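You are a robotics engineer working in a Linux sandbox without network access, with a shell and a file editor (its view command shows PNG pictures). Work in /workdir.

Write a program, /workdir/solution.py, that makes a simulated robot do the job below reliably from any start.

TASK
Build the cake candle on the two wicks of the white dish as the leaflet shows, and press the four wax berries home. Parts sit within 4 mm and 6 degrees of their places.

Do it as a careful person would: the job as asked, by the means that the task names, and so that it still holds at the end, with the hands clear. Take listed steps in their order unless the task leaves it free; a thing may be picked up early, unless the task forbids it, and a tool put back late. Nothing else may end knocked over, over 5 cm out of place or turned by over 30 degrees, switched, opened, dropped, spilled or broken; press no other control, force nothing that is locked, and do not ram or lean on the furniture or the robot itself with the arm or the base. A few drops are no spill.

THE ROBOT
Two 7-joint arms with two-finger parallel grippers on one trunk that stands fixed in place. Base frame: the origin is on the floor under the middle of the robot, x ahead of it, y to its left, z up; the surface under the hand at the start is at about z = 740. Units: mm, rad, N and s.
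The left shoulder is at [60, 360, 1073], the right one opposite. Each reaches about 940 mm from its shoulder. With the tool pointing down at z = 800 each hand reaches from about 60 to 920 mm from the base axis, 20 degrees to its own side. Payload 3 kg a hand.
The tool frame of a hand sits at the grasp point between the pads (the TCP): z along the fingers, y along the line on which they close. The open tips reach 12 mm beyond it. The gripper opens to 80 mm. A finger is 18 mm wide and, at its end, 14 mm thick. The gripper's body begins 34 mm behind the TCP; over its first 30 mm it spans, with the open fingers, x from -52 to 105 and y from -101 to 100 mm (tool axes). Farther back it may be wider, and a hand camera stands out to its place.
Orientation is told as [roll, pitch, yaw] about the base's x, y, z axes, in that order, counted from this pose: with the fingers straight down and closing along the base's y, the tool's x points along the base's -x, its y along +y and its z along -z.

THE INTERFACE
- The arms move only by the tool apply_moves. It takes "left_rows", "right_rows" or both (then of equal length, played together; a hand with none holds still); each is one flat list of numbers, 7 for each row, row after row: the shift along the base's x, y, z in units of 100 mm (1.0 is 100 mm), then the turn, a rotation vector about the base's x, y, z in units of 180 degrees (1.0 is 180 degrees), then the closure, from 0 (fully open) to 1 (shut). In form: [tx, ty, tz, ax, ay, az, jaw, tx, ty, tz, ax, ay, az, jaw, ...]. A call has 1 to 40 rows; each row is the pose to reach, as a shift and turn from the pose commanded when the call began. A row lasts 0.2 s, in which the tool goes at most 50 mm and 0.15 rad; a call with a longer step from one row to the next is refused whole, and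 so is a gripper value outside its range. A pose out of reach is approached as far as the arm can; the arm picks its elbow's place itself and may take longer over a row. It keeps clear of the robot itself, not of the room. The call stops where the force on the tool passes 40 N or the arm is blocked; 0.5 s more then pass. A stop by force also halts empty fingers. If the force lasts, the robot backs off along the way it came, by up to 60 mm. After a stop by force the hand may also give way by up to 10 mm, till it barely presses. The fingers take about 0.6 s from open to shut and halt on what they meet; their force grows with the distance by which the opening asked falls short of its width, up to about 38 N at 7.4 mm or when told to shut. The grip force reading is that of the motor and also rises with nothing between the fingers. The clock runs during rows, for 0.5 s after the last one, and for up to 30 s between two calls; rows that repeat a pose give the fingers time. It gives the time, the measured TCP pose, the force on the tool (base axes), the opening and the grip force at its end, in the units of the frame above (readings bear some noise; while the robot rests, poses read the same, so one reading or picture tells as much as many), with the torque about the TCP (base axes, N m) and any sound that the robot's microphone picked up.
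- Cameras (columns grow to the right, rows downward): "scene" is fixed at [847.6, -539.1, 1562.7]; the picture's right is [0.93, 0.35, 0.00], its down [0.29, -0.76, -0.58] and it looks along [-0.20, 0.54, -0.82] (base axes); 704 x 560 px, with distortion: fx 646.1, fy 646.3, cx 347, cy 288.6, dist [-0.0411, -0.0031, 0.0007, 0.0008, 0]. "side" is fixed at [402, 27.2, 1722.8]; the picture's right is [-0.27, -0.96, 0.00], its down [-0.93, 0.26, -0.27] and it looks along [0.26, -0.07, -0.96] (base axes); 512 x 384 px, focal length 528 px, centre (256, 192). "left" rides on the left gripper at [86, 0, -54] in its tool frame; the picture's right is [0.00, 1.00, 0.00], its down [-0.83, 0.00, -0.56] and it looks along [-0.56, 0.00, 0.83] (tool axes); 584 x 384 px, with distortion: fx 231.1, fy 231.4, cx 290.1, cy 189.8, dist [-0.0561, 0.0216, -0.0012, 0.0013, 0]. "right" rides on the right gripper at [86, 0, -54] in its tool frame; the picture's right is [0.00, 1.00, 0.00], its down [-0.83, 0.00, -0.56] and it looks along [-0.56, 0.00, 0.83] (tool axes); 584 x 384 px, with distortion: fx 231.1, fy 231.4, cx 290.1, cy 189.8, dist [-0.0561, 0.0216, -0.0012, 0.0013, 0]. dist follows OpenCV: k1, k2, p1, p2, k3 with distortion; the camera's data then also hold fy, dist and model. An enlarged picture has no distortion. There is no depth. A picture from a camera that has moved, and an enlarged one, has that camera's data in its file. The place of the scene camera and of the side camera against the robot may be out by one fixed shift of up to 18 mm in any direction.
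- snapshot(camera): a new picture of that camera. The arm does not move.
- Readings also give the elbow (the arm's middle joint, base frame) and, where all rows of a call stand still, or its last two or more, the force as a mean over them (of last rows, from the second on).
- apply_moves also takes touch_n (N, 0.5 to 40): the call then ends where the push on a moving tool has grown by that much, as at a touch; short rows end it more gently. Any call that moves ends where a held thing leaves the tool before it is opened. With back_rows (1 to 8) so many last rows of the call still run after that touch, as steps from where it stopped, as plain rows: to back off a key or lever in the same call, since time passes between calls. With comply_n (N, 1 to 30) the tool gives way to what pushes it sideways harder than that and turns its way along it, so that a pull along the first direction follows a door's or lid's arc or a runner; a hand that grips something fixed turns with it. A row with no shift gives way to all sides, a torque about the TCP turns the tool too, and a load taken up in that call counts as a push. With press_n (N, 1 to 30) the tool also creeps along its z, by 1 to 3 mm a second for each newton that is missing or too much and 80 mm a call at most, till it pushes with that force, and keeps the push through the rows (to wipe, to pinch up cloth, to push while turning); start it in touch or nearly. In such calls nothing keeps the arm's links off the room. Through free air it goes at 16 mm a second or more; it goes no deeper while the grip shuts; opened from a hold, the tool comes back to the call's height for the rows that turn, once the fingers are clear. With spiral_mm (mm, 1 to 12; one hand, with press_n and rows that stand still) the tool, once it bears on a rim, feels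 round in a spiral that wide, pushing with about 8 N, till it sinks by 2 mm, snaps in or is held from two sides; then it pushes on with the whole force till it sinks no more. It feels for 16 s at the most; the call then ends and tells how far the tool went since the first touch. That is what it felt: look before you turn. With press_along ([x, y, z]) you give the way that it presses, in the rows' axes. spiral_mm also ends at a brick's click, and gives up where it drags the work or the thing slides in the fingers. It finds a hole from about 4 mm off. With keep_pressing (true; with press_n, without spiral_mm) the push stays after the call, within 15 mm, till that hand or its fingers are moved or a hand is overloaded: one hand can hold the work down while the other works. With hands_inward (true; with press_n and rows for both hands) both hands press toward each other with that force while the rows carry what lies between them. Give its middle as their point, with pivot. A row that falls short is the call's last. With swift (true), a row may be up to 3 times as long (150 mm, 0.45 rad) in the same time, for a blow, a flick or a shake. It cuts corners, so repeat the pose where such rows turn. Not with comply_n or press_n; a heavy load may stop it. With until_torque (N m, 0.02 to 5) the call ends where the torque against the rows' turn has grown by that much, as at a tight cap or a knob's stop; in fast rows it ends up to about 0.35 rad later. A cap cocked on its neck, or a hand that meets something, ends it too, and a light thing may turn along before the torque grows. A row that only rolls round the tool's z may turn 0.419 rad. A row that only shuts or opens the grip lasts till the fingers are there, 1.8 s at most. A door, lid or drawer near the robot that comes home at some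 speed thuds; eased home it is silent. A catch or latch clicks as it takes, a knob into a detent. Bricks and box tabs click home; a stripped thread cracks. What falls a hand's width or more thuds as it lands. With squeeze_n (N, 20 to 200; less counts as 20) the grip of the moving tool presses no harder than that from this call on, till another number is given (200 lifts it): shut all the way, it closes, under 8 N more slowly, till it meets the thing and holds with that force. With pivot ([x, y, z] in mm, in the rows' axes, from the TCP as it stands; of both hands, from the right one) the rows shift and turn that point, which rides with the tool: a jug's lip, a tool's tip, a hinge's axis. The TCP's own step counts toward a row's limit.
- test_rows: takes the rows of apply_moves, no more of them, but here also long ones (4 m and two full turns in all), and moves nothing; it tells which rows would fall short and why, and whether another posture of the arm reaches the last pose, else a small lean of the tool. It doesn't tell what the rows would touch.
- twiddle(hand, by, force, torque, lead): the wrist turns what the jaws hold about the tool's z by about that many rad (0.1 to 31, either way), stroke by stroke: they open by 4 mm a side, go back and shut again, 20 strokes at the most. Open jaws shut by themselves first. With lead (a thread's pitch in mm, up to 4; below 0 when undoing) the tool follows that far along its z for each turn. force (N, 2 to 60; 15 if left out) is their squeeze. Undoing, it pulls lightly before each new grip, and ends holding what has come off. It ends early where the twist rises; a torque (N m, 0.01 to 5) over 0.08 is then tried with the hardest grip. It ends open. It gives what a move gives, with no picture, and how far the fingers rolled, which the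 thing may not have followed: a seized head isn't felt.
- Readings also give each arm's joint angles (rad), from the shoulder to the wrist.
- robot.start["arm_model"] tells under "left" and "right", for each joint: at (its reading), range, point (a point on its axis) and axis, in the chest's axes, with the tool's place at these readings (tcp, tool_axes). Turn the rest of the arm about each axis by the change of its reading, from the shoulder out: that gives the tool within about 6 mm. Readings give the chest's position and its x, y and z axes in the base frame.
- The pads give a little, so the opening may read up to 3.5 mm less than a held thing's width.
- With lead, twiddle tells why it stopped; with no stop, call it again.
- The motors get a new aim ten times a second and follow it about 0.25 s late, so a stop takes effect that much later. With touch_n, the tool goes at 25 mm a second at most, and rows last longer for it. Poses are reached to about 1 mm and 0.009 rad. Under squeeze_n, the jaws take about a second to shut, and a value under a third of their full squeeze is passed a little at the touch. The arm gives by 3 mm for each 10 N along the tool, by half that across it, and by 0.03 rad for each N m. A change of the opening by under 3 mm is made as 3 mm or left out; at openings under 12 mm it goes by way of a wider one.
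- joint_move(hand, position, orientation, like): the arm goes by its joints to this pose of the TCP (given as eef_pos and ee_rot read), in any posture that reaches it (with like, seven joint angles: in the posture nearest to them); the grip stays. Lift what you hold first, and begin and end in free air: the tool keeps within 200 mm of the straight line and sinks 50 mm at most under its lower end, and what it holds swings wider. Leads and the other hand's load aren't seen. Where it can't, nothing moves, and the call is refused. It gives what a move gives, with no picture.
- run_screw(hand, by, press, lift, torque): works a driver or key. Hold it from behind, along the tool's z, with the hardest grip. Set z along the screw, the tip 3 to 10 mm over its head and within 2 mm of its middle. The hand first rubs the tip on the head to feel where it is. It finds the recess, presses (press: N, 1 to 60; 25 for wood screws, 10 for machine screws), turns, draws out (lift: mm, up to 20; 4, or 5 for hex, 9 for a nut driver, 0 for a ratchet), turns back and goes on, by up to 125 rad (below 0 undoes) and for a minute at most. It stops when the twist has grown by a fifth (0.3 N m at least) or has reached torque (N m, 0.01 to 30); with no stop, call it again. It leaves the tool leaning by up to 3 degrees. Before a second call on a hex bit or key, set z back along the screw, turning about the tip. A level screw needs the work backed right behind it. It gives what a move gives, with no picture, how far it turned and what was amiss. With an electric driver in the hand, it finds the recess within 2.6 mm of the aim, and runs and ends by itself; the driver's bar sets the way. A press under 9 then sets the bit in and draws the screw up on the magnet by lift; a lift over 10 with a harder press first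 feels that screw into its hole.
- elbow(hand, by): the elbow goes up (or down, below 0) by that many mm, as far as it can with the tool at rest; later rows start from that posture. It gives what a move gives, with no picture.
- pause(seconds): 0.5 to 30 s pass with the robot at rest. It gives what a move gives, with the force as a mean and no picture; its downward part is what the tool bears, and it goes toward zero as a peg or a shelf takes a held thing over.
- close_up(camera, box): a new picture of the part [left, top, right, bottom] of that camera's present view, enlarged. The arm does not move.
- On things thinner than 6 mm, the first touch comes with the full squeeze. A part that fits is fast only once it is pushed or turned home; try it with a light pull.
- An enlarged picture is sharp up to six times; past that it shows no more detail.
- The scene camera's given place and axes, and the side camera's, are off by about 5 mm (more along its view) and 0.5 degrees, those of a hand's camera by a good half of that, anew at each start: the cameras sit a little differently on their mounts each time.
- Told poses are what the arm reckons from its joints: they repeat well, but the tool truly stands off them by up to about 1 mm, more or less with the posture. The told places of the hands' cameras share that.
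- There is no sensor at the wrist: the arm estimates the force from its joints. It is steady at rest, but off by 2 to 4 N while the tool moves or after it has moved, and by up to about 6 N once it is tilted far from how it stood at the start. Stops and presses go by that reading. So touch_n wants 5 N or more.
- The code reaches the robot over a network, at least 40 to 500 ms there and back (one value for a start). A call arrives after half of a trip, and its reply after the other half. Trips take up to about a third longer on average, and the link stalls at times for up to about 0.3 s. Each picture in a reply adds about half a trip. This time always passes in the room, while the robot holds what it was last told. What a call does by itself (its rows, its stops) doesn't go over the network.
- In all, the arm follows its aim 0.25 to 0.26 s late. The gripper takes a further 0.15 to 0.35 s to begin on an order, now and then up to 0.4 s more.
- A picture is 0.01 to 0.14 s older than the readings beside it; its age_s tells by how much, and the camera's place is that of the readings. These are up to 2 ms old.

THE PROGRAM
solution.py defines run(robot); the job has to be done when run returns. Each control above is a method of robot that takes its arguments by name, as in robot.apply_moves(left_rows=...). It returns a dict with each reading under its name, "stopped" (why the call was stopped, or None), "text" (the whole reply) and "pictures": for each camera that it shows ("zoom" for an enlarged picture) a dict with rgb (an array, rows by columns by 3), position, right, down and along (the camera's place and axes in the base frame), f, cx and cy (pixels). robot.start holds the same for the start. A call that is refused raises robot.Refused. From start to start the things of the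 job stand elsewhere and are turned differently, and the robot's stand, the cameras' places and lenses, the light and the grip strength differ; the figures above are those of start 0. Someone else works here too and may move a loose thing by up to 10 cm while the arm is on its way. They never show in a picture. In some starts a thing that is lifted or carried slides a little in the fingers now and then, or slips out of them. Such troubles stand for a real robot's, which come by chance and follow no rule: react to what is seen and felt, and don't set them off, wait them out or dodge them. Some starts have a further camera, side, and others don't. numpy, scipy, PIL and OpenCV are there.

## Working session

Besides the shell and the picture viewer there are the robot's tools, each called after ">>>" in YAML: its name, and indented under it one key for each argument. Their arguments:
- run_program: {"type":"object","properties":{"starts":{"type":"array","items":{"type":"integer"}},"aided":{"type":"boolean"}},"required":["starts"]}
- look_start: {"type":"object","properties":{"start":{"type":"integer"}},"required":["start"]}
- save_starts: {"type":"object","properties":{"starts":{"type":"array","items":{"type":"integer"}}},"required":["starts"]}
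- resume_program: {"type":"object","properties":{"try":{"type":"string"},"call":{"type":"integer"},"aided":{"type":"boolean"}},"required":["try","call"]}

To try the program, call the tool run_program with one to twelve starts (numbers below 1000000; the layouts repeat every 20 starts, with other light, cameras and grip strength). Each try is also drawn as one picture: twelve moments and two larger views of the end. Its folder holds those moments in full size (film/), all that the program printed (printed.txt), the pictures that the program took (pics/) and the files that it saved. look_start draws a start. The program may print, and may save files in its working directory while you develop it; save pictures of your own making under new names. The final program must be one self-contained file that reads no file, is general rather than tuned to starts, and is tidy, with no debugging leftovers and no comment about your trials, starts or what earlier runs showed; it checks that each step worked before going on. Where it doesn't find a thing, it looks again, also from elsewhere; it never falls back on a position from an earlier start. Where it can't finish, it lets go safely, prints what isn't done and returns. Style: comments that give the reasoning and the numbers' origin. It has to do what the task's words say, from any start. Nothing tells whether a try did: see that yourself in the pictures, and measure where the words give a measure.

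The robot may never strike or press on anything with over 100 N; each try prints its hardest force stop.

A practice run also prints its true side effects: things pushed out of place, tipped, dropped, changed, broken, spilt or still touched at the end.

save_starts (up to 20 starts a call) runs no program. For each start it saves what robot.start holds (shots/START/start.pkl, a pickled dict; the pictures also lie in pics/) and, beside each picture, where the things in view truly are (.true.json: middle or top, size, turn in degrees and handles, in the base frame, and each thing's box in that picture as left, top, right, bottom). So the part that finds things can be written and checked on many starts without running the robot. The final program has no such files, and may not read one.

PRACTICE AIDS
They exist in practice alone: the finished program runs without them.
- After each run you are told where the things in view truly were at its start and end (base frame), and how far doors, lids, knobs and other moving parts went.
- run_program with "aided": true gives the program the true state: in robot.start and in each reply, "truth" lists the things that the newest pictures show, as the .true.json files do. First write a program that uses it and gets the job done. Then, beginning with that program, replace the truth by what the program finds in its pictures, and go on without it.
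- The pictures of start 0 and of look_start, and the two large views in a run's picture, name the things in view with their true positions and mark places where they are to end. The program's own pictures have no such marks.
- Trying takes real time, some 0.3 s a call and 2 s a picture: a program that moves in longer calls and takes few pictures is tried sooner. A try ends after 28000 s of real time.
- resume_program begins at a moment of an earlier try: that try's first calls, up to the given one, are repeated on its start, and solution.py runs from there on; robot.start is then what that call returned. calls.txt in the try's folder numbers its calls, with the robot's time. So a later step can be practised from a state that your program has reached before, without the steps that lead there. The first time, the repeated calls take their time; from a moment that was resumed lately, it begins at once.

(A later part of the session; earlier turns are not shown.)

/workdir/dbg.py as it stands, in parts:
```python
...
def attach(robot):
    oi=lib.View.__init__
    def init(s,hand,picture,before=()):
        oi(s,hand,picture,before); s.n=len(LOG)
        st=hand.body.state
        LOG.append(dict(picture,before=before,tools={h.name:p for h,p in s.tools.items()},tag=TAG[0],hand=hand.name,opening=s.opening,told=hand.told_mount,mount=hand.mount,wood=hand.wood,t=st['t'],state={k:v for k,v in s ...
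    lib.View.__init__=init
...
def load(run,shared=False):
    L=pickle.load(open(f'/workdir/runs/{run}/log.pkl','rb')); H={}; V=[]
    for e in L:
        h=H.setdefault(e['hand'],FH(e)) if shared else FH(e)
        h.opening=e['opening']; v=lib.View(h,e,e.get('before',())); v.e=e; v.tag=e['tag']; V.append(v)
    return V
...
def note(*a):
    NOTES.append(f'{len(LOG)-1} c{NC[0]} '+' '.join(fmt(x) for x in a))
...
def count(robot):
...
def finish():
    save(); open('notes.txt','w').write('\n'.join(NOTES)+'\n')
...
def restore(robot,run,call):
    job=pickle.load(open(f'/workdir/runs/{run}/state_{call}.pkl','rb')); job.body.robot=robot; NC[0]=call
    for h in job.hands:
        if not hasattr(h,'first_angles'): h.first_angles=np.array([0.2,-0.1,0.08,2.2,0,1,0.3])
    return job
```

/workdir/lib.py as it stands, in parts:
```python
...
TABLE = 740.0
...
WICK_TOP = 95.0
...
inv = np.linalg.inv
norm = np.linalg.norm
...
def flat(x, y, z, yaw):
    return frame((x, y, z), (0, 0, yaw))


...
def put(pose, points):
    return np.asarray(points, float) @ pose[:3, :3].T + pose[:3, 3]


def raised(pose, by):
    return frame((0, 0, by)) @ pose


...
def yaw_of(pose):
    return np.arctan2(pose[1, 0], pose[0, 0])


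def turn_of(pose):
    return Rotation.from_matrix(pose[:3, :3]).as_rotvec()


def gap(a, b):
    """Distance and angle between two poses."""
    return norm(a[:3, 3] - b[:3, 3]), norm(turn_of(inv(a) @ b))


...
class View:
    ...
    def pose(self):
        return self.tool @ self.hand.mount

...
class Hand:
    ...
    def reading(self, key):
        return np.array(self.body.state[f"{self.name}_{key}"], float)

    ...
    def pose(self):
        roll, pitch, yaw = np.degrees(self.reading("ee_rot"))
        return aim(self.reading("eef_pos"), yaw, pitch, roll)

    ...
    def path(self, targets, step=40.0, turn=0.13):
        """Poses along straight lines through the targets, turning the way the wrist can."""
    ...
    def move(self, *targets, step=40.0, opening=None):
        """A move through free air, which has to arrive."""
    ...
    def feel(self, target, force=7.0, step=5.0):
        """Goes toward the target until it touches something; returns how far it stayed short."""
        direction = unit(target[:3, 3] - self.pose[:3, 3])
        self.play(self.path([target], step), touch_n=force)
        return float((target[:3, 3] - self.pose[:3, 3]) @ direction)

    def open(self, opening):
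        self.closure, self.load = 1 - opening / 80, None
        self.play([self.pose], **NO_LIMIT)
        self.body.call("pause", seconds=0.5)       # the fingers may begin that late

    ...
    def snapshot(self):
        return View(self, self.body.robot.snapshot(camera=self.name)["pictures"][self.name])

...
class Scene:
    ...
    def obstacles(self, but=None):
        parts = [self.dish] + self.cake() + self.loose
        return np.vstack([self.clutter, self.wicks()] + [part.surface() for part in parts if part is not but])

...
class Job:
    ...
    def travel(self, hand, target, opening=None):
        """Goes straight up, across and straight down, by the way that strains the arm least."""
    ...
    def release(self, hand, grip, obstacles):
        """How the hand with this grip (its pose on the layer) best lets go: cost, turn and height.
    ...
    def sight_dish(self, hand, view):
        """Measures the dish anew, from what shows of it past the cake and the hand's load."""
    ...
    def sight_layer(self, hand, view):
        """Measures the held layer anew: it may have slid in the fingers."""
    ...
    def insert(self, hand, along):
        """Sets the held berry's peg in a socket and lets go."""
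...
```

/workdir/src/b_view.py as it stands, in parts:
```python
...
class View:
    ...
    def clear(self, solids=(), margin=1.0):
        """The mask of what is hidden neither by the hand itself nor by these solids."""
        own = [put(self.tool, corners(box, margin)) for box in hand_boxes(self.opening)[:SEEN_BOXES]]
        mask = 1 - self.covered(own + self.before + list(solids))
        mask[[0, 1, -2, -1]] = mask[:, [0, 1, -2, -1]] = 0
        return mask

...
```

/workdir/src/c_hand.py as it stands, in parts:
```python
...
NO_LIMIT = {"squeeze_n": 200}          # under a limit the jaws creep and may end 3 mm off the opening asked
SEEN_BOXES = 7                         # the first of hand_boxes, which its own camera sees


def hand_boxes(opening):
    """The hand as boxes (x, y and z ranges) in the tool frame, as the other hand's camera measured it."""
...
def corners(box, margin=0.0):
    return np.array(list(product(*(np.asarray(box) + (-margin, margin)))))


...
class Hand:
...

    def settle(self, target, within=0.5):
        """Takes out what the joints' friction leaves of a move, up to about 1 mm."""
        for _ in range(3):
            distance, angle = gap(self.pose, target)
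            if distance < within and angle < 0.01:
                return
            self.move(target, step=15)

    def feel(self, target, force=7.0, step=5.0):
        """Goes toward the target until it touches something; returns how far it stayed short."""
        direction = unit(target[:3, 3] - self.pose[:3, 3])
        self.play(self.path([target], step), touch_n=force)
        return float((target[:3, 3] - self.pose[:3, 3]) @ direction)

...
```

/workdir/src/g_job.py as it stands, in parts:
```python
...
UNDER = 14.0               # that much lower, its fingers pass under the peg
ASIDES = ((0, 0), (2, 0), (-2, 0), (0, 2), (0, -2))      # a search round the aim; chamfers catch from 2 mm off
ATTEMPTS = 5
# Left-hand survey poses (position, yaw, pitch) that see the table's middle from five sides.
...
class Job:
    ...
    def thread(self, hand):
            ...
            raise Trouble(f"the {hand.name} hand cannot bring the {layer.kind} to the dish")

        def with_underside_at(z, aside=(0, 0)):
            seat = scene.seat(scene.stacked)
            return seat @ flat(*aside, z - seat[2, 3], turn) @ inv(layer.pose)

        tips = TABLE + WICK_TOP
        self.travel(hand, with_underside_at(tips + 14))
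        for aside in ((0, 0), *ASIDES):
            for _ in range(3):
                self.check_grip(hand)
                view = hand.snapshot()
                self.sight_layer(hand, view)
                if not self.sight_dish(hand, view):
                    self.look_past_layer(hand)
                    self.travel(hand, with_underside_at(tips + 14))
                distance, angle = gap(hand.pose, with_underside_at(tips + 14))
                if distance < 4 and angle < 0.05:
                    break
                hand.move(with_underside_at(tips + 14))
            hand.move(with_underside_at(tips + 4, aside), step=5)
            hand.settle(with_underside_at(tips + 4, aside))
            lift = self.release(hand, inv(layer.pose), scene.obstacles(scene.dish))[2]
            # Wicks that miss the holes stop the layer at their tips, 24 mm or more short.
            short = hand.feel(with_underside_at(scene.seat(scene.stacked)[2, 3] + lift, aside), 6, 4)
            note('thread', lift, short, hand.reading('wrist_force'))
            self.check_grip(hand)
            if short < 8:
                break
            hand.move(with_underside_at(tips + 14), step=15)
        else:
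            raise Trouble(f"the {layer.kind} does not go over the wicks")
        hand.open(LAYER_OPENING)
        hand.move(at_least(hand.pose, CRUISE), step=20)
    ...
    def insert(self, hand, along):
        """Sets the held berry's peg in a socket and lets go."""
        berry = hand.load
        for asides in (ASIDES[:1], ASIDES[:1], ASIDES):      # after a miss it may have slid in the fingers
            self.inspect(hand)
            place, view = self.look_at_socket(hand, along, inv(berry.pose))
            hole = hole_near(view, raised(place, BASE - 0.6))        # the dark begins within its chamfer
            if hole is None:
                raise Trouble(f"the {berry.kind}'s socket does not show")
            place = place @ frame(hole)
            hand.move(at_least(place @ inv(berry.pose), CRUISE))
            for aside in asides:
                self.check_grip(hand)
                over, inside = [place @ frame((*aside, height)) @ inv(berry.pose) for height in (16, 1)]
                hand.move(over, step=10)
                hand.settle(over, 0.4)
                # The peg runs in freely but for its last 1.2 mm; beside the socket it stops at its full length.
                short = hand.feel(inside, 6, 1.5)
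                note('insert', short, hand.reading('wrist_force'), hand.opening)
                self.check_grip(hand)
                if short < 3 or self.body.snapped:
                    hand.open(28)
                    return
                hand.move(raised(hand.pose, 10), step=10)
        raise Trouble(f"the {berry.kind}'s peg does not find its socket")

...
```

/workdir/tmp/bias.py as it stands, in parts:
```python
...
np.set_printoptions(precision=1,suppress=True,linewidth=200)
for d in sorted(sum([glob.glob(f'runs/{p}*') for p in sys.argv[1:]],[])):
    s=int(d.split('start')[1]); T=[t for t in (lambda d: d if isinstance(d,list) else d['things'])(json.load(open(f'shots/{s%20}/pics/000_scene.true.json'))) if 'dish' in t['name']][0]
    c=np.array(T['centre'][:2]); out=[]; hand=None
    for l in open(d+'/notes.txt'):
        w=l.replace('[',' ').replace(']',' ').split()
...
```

View /workdir/tmp/s.png

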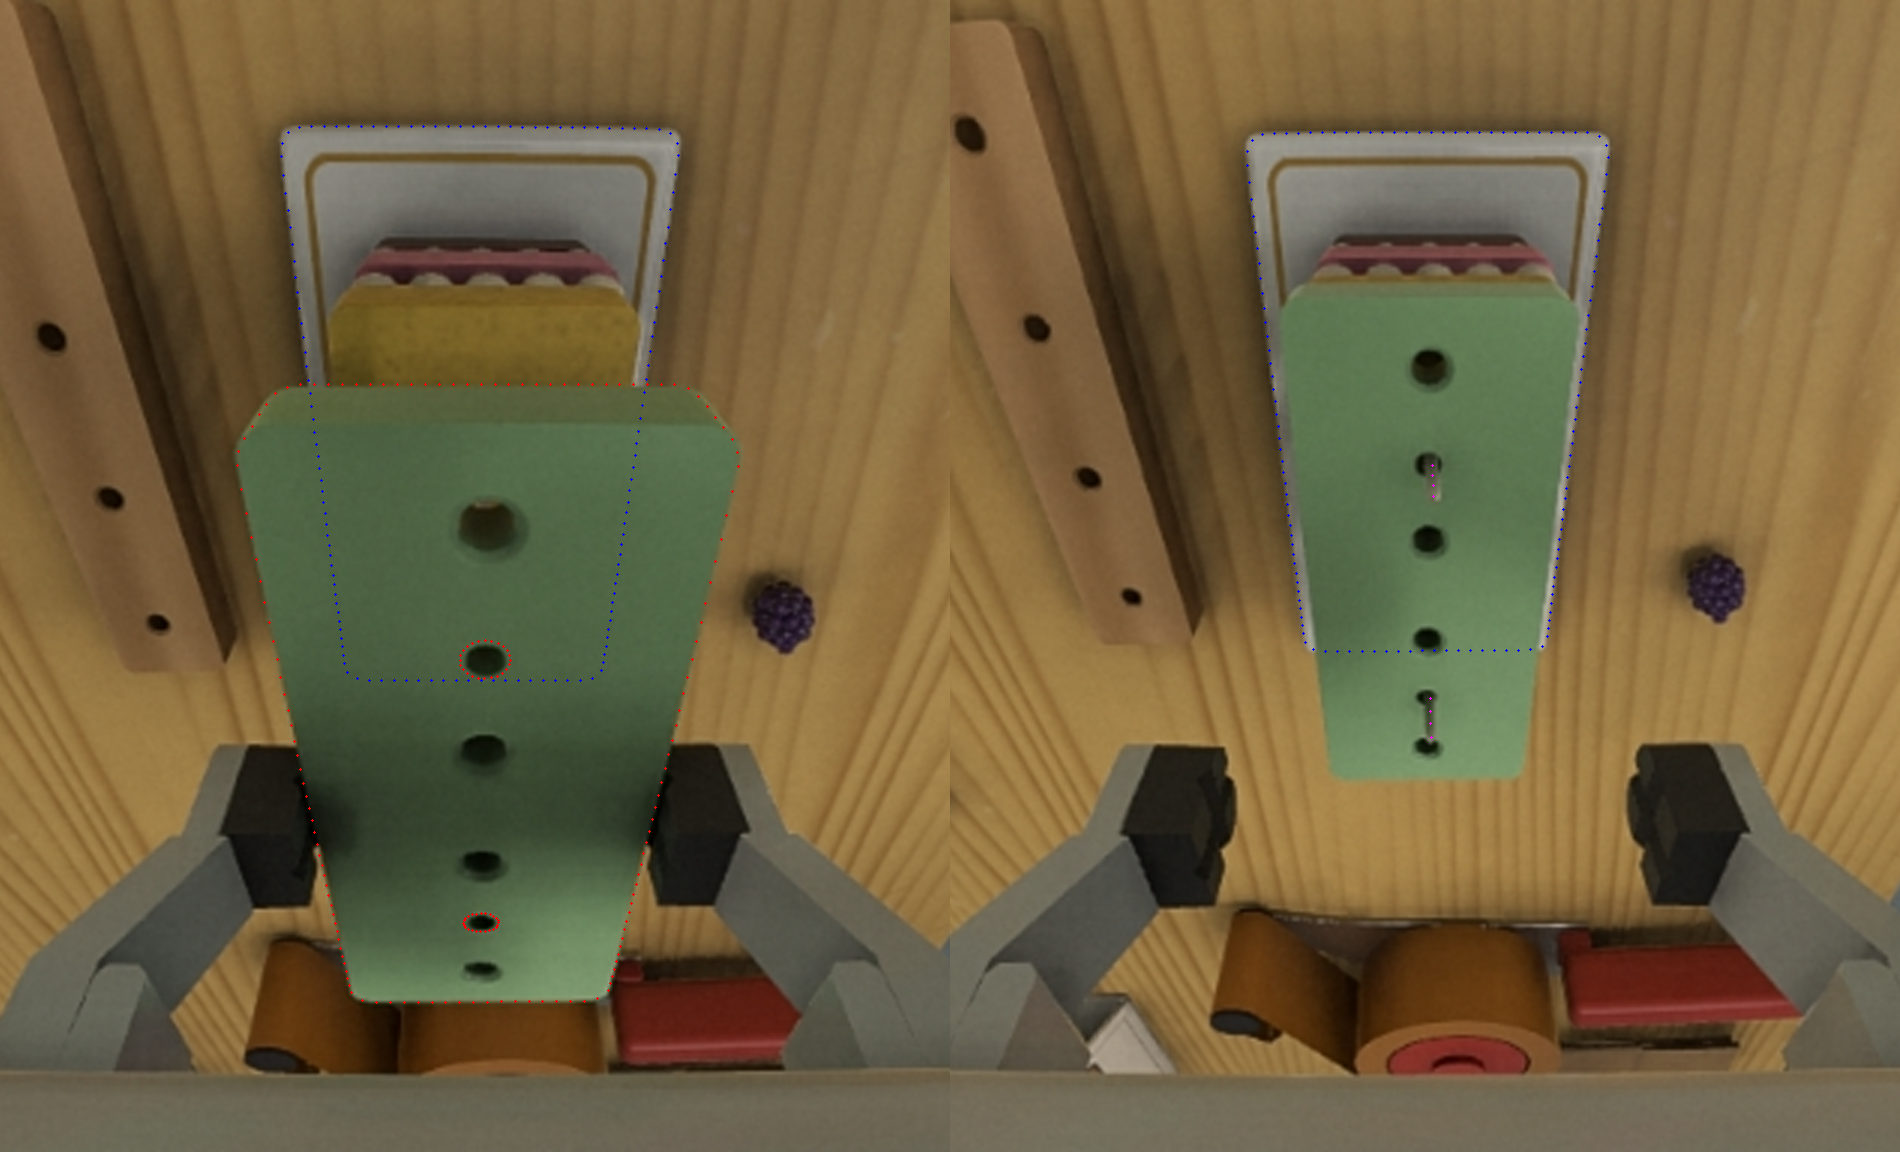

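```bash
cd /workdir && cat > solution.py <<'E'
import sys; sys.path.insert(0,'/workdir')
from lib import *
import dbg
np.set_printoptions(precision=2,suppress=True,linewidth=200)
def run(robot):
    dbg.attach(robot); dbg.count(robot); job=dbg.restore(robot,'037_start58',281)
    hand=job.hands[1]; scene=job.scene; layer=hand.load
    f=lambda v:'('+' '.join(f'{x:.1f}' for x in v)+')'
    cost, turn, _ = job.release(hand, inv(layer.pose), scene.obstacles(scene.dish))
    def at(z, aside=(0, 0)):
        seat = scene.seat(scene.stacked)
        return seat @ flat(*aside, z - seat[2, 3], turn) @ inv(layer.pose)
    tips=TABLE+WICK_TOP
    job.travel(hand,at(tips+14))
    def look():
        hand.move(at(tips+14),step=10); v=hand.snapshot(); job.sight_layer(hand,v); job.sight_dish(hand,v)
    look(); print('turn',turn,np.degrees(yaw_of(scene.dish.pose)),hand.reading('joint angles'))
    def where():
        L=inv(scene.seat(scene.stacked))@hand.pose@layer.pose@flat(0,0,0,-turn); return f(L[:3,3]-(0,0,24))+f(np.degrees(turn_of(L)))
    for a in [(0,0),(-1,0),(1,0),(-2,0),(2,0),(-3,0),(0,1),(0,-1),(-1,1),(-1,-1),(-1,2),(-1,-2),(0,0)]:
        hand.move(at(tips+4,a),step=5)
        for _ in range(6):
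            if norm((hand.pose[:3,3]-at(tips+4,a)[:3,3])[:2])<.35: break
            hand.move(at(tips+4,a))
        w=where(); s=hand.feel(at(tips-8,a),6,4); print(a,'HIT ' if s<3 else 'miss',w,where(),f(hand.reading('wrist_force')))
        look()
    dbg.finish()
E
```

```text
(no output)
```

>>> resume_program:
  try: "037_start58"
  call: 281

```text
start 58: the program ran to its end; ended at 514 s after 82 calls; force stops 0; side effects: cc icing is still touched; picture: runs/041_start58/film.png
truly, at the start (base frame, mm): wicked cake dish middle [589.0, 58.0, 787.0], turned -92.0 degrees; brown wax sponge middle [693.0, 204.0, 747.0], turned 80.0 degrees; wax cream layer middle [466.0, -95.0, 745.0], turned -7.0 degrees; pink wax sponge middle [461.0, -207.0, 747.0], turned -104.0 degrees; wax cream layer middle [498.0, 203.0, 745.0], turned -5.0 degrees; yellow wax sponge middle [423.0, 82.0, 747.0], turned 106.0 degrees; green wax icing middle [694.0, -161.0, 746.0], turned -57.0 degrees; wax strawberry middle [395.0, -80.0, 750.0], turned -176.0 degrees; wax blackberry middle [583.0, -78.0, 749.0], turned 159.0 degrees; wax blackberry middle [492.0, 115.0, 749.0], turned 106.0 degrees; wax strawberry middle [768.0, -21.0, 750.0], turned 20.0 degrees; unwicked tin middle [570.0, -358.0, 753.0], turned -90.0 degrees; red tape gun middle [553.0, 376.0, 769.0], turned 0.0 degrees; unwicked tin middle [662.0, -358.0, 753.0], turned -90.0 degrees; unwicked tin middle [570.0, -450.0, 753.0], turned -90.0 degrees; unwicked tin middle [662.0, -450.0, 753.0], turned -90.0 degrees
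truly, at the end (base frame, mm): wicked cake dish middle [589.0, 57.0, 787.0], turned -93.0 degrees; brown wax sponge middle [589.0, 58.0, 756.0], turned 87.0 degrees; wax cream layer middle [588.0, 57.0, 792.0], turned 87.0 degrees; pink wax sponge middle [588.0, 57.0, 780.0], turned -93.0 degrees; wax cream layer middle [589.0, 57.0, 768.0], turned 87.0 degrees; yellow wax sponge middle [588.0, 58.0, 804.0], turned 87.0 degrees; green wax icing middle [589.0, 58.0, 854.0], turned -93.0 degrees; wax strawberry middle [590.0, -123.0, 750.0], turned 87.0 degrees; wax blackberry middle [583.0, -78.0, 749.0], turned 159.0 degrees; wax blackberry middle [492.0, 115.0, 749.0], turned 106.0 degrees; wax strawberry middle [768.0, -21.0, 750.0], turned 20.0 degrees; berry block middle [690.0, 35.0, 748.0], turned -90.0 degrees; red tape gun middle [553.0, 376.0, 769.0], turned 0.0 degrees; cake candle leaflet middle [922.0, 20.0, 873.0], turned -89.0 degrees; brown carton right wall middle [520.0, 555.0, 744.0], turned to 2.0 degrees (shut 90.0, open 0.0); brown carton back wall middle [520.0, 585.0, 750.0], turned to 178.0 degrees (shut 90.0, open 0.0)
truly, parts that move: brown carton right wall turns from 90 (shut) to 0 (open) degrees: 2 at the start, 2 to 2 on the way, 2 at the end; brown carton back wall turns from 90 (shut) to 0 (open) degrees: 178 at the start, 178 to 178 on the way, 178 at the end; brown carton back bottom flap turns from 90 (shut) to 0 (open) degrees: 0 at the start, 0 to 0 on the way, 0 at the end; brown carton right top flap turns from 90 (shut) to 0 (open) degrees: -0 at the start, -0 to -0 on the way, -0 at the end; brown carton right bottom flap turns from 90 (shut) to 0 (open) degrees: -0 at the start, -0 to -0 on the way, -0 at the end
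turn 0 86.8670941792676 [ 0.5   0.64  0.19  1.71 -0.16  0.81 -0.76]
(0, 0) miss (0.3 -0.5 4.1)(-0.2 0.1 -0.1) (-0.5 -0.4 -3.0)(0.3 0.3 -0.0) (0.5 0.1 -0.5)
(-1, 0) HIT  (-1.1 0.3 4.0)(-0.1 -0.0 -0.1) (-0.9 0.5 -8.8)(-0.1 -0.0 -0.1) (0.8 -0.5 0.9)
(1, 0) miss (1.0 -0.1 3.4)(0.1 -0.5 -0.1) (1.3 0.0 -1.6)(-0.1 -0.0 -0.1) (0.5 -1.0 0.0)
(-2, 0) HIT  (-1.6 -0.4 3.8)(-0.0 0.1 -0.1) (-2.0 0.7 -8.1)(-0.0 -0.0 -0.1) (1.5 2.4 -0.7)
(2, 0) miss (2.2 0.3 3.6)(0.1 0.1 -0.2) (2.7 0.1 -0.4)(0.1 0.1 -0.2) (0.6 0.3 -0.5)
(-3, 0) HIT  (-3.5 0.5 3.9)(0.1 0.1 0.3) (-2.0 0.1 -7.9)(-0.4 -0.1 0.2) (0.5 1.7 1.1)
(0, 1) HIT  (0.0 1.1 4.1)(-0.3 0.0 -0.3) (-0.2 0.9 -8.7)(-0.0 0.0 -0.0) (1.6 -0.9 1.0)
(0, -1) miss (-0.3 -0.9 3.3)(0.0 0.1 0.1) (0.2 -1.1 -2.7)(0.0 -0.0 0.1) (0.5 -0.7 -0.2)
(-1, 1) HIT  (-1.0 0.9 3.4)(-0.0 0.2 -0.0) (-1.8 1.2 -8.2)(-0.0 0.2 -0.0) (1.5 0.0 -1.2)
(-1, -1) miss (-1.0 -1.3 4.2)(0.1 0.0 -0.3) (-0.4 -0.9 -2.9)(0.1 0.0 -0.2) (0.1 0.9 -2.0)
(-1, 2) HIT  (-1.2 2.0 3.3)(-0.4 0.1 0.0) (-1.8 1.8 -7.9)(-0.1 0.2 -0.1) (3.2 -0.6 0.7)
(-1, -2) miss (-1.1 -1.7 4.2)(-0.0 0.2 -0.0) (-0.9 -2.0 -0.8)(-0.0 0.2 -0.0) (0.8 0.9 -1.0)
(0, 0) HIT  (0.2 -0.0 3.6)(-0.1 -0.2 0.4) (-0.3 0.4 -8.0)(-0.1 -0.2 -0.2) (0.2 0.4 -0.8)
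```

```bash
cd /workdir && cat > tmp/held.py <<'E'
import sys,glob,pickle,collections; sys.path.insert(0,'/workdir')
from lib import *
np.set_printoptions(precision=2,suppress=True,linewidth=200)
R=collections.defaultdict(list)
for d in sorted(sum([glob.glob(f'runs/{p}*') for p in sys.argv[1:]],[])):
    new=False
    for l in open(d+'/notes.txt'):
        w=l.replace('[',' ').replace(']',' ').split()
        if w[2]=='>>' and w[3]=='thread':
            job=pickle.load(open(f'{d}/state_{w[1][1:]}.pkl','rb')); h=[h for h in job.hands if h.name==w[4]][0]; new=True
        if w[2]=='held' and new:
            new=False; v=h.load.pose[:3,:3]@np.array(w[3:6],float)
            if norm(v)<4: R[h.load.kind,h.name].append(v)
for k in sorted(R): print(k,len(R[k]),np.mean(R[k],0),np.std(R[k],0))
E
python tmp/held.py 034 037
```

```text
('brown', 'left') 15 [-0.52 -0.    0.05] [0.46 0.31 0.24]
('brown', 'right') 1 [-2.1   0.05 -0.48] [0. 0. 0.]
('cream', 'left') 14 [ 0.39  0.03 -0.1 ] [0.69 0.33 0.4 ]
('cream', 'right') 18 [ 0.72 -0.06  0.05] [1.04 0.37 0.78]
('green', 'right') 14 [ 0.26  0.01 -0.42] [0.7  0.26 0.26]
('pink', 'left') 16 [-0.24 -0.01  0.32] [0.31 0.3  1.24]
('pink', 'right') 1 [ 0.54 -0.81 -0.16] [0. 0. 0.]
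('yellow', 'left') 7 [-0.23  0.13 -0.09] [0.33 0.26 0.23]
('yellow', 'right') 9 [-0.01  0.   -0.06] [0.88 0.44 0.34]
```

```bash
cd /workdir && python - <<'E'
import re
p='src/c_hand.py'; s=open(p).read()
a=s.index("    def settle("); b=s.index("    def feel(")
s=s[:a]+'''    def settle(self, target, within=0.5):
        """The joints stick and slip by about 1 mm, so a move is repeated till it ends close, above all sideways."""
        for attempt in range(7):
            miss = norm((self.pose[:3, 3] - target[:3, 3]) * (1, 1, 0.5))
            if miss < within + 0.04 * attempt and gap(self.pose, target)[1] < 0.01:
                return
            self.move(target, step=15)

'''+s[b:]
s=s.replace("SEEN_BOXES = 7                         # the first of hand_boxes, which its own camera sees\n","")
open(p,'w').write(s)
p='src/b_view.py'; s=open(p).read()
s=s.replace("""        own = [put(self.tool, corners(box, margin)) for box in hand_boxes(self.opening)[:SEEN_BOXES]]""","""        own = [put(self.tool, corners(box, margin)) for box in hand_boxes(self.opening)[:7]]      # fingers and palm""")
open(p,'w').write(s)
p='src/g_job.py'; s=open(p).read()
s=s.replace("""ASIDES = ((0, 0), (2, 0), (-2, 0), (0, 2), (0, -2))      # a search round the aim; chamfers catch from 2 mm off
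""","""# A search round the aim, in two rings of six: under a light touch a hole is found from 1.2 mm off.
ASIDES = [(0, 0)] + [(radius * np.cos(angle), radius * np.sin(angle)) for radius, first in ((1.6, 0), (2.9, 30))
                     for angle in np.radians(first + np.array([0, 180, 60, 240, 120, 300]))]
""")
s=s.replace("for aside in ((0, 0), *ASIDES):","for aside in ASIDES:")
s=s.replace("hand.settle(with_underside_at(tips + 4, aside))","hand.settle(with_underside_at(tips + 4, aside), 0.35)")
s=s.replace("for asides in (ASIDES[:1], ASIDES[:1], ASIDES):      # after a miss it may have slid in the fingers","for asides in (ASIDES[:1], ASIDES[:7], ASIDES):      # after a miss it may have slid in the fingers")
s=s.replace("for height in (16, 1)]","for height in (13, 1)]").replace("hand.settle(over, 0.4)","hand.settle(over, 0.3)")
s=s.replace("hand.move(raised(hand.pose, 10), step=10)\n        raise","hand.move(raised(hand.pose, 7), step=10)\n        raise")
s=s.replace("note('insert', short, hand.reading('wrist_force'), hand.opening)","note('insert', short, hand.reading('wrist_force'), hand.opening, aside, put(inv(place), put(hand.pose, berry.place)))")
s=s.replace("note('thread', lift, short, hand.reading('wrist_force'))","note('thread', lift, short, hand.reading('wrist_force'), aside, turn)")
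open(p,'w').write(s)
E
./build.sh; cp tmp/full.py solution.py; python -c "import lib"
```

```text
(no output)
```

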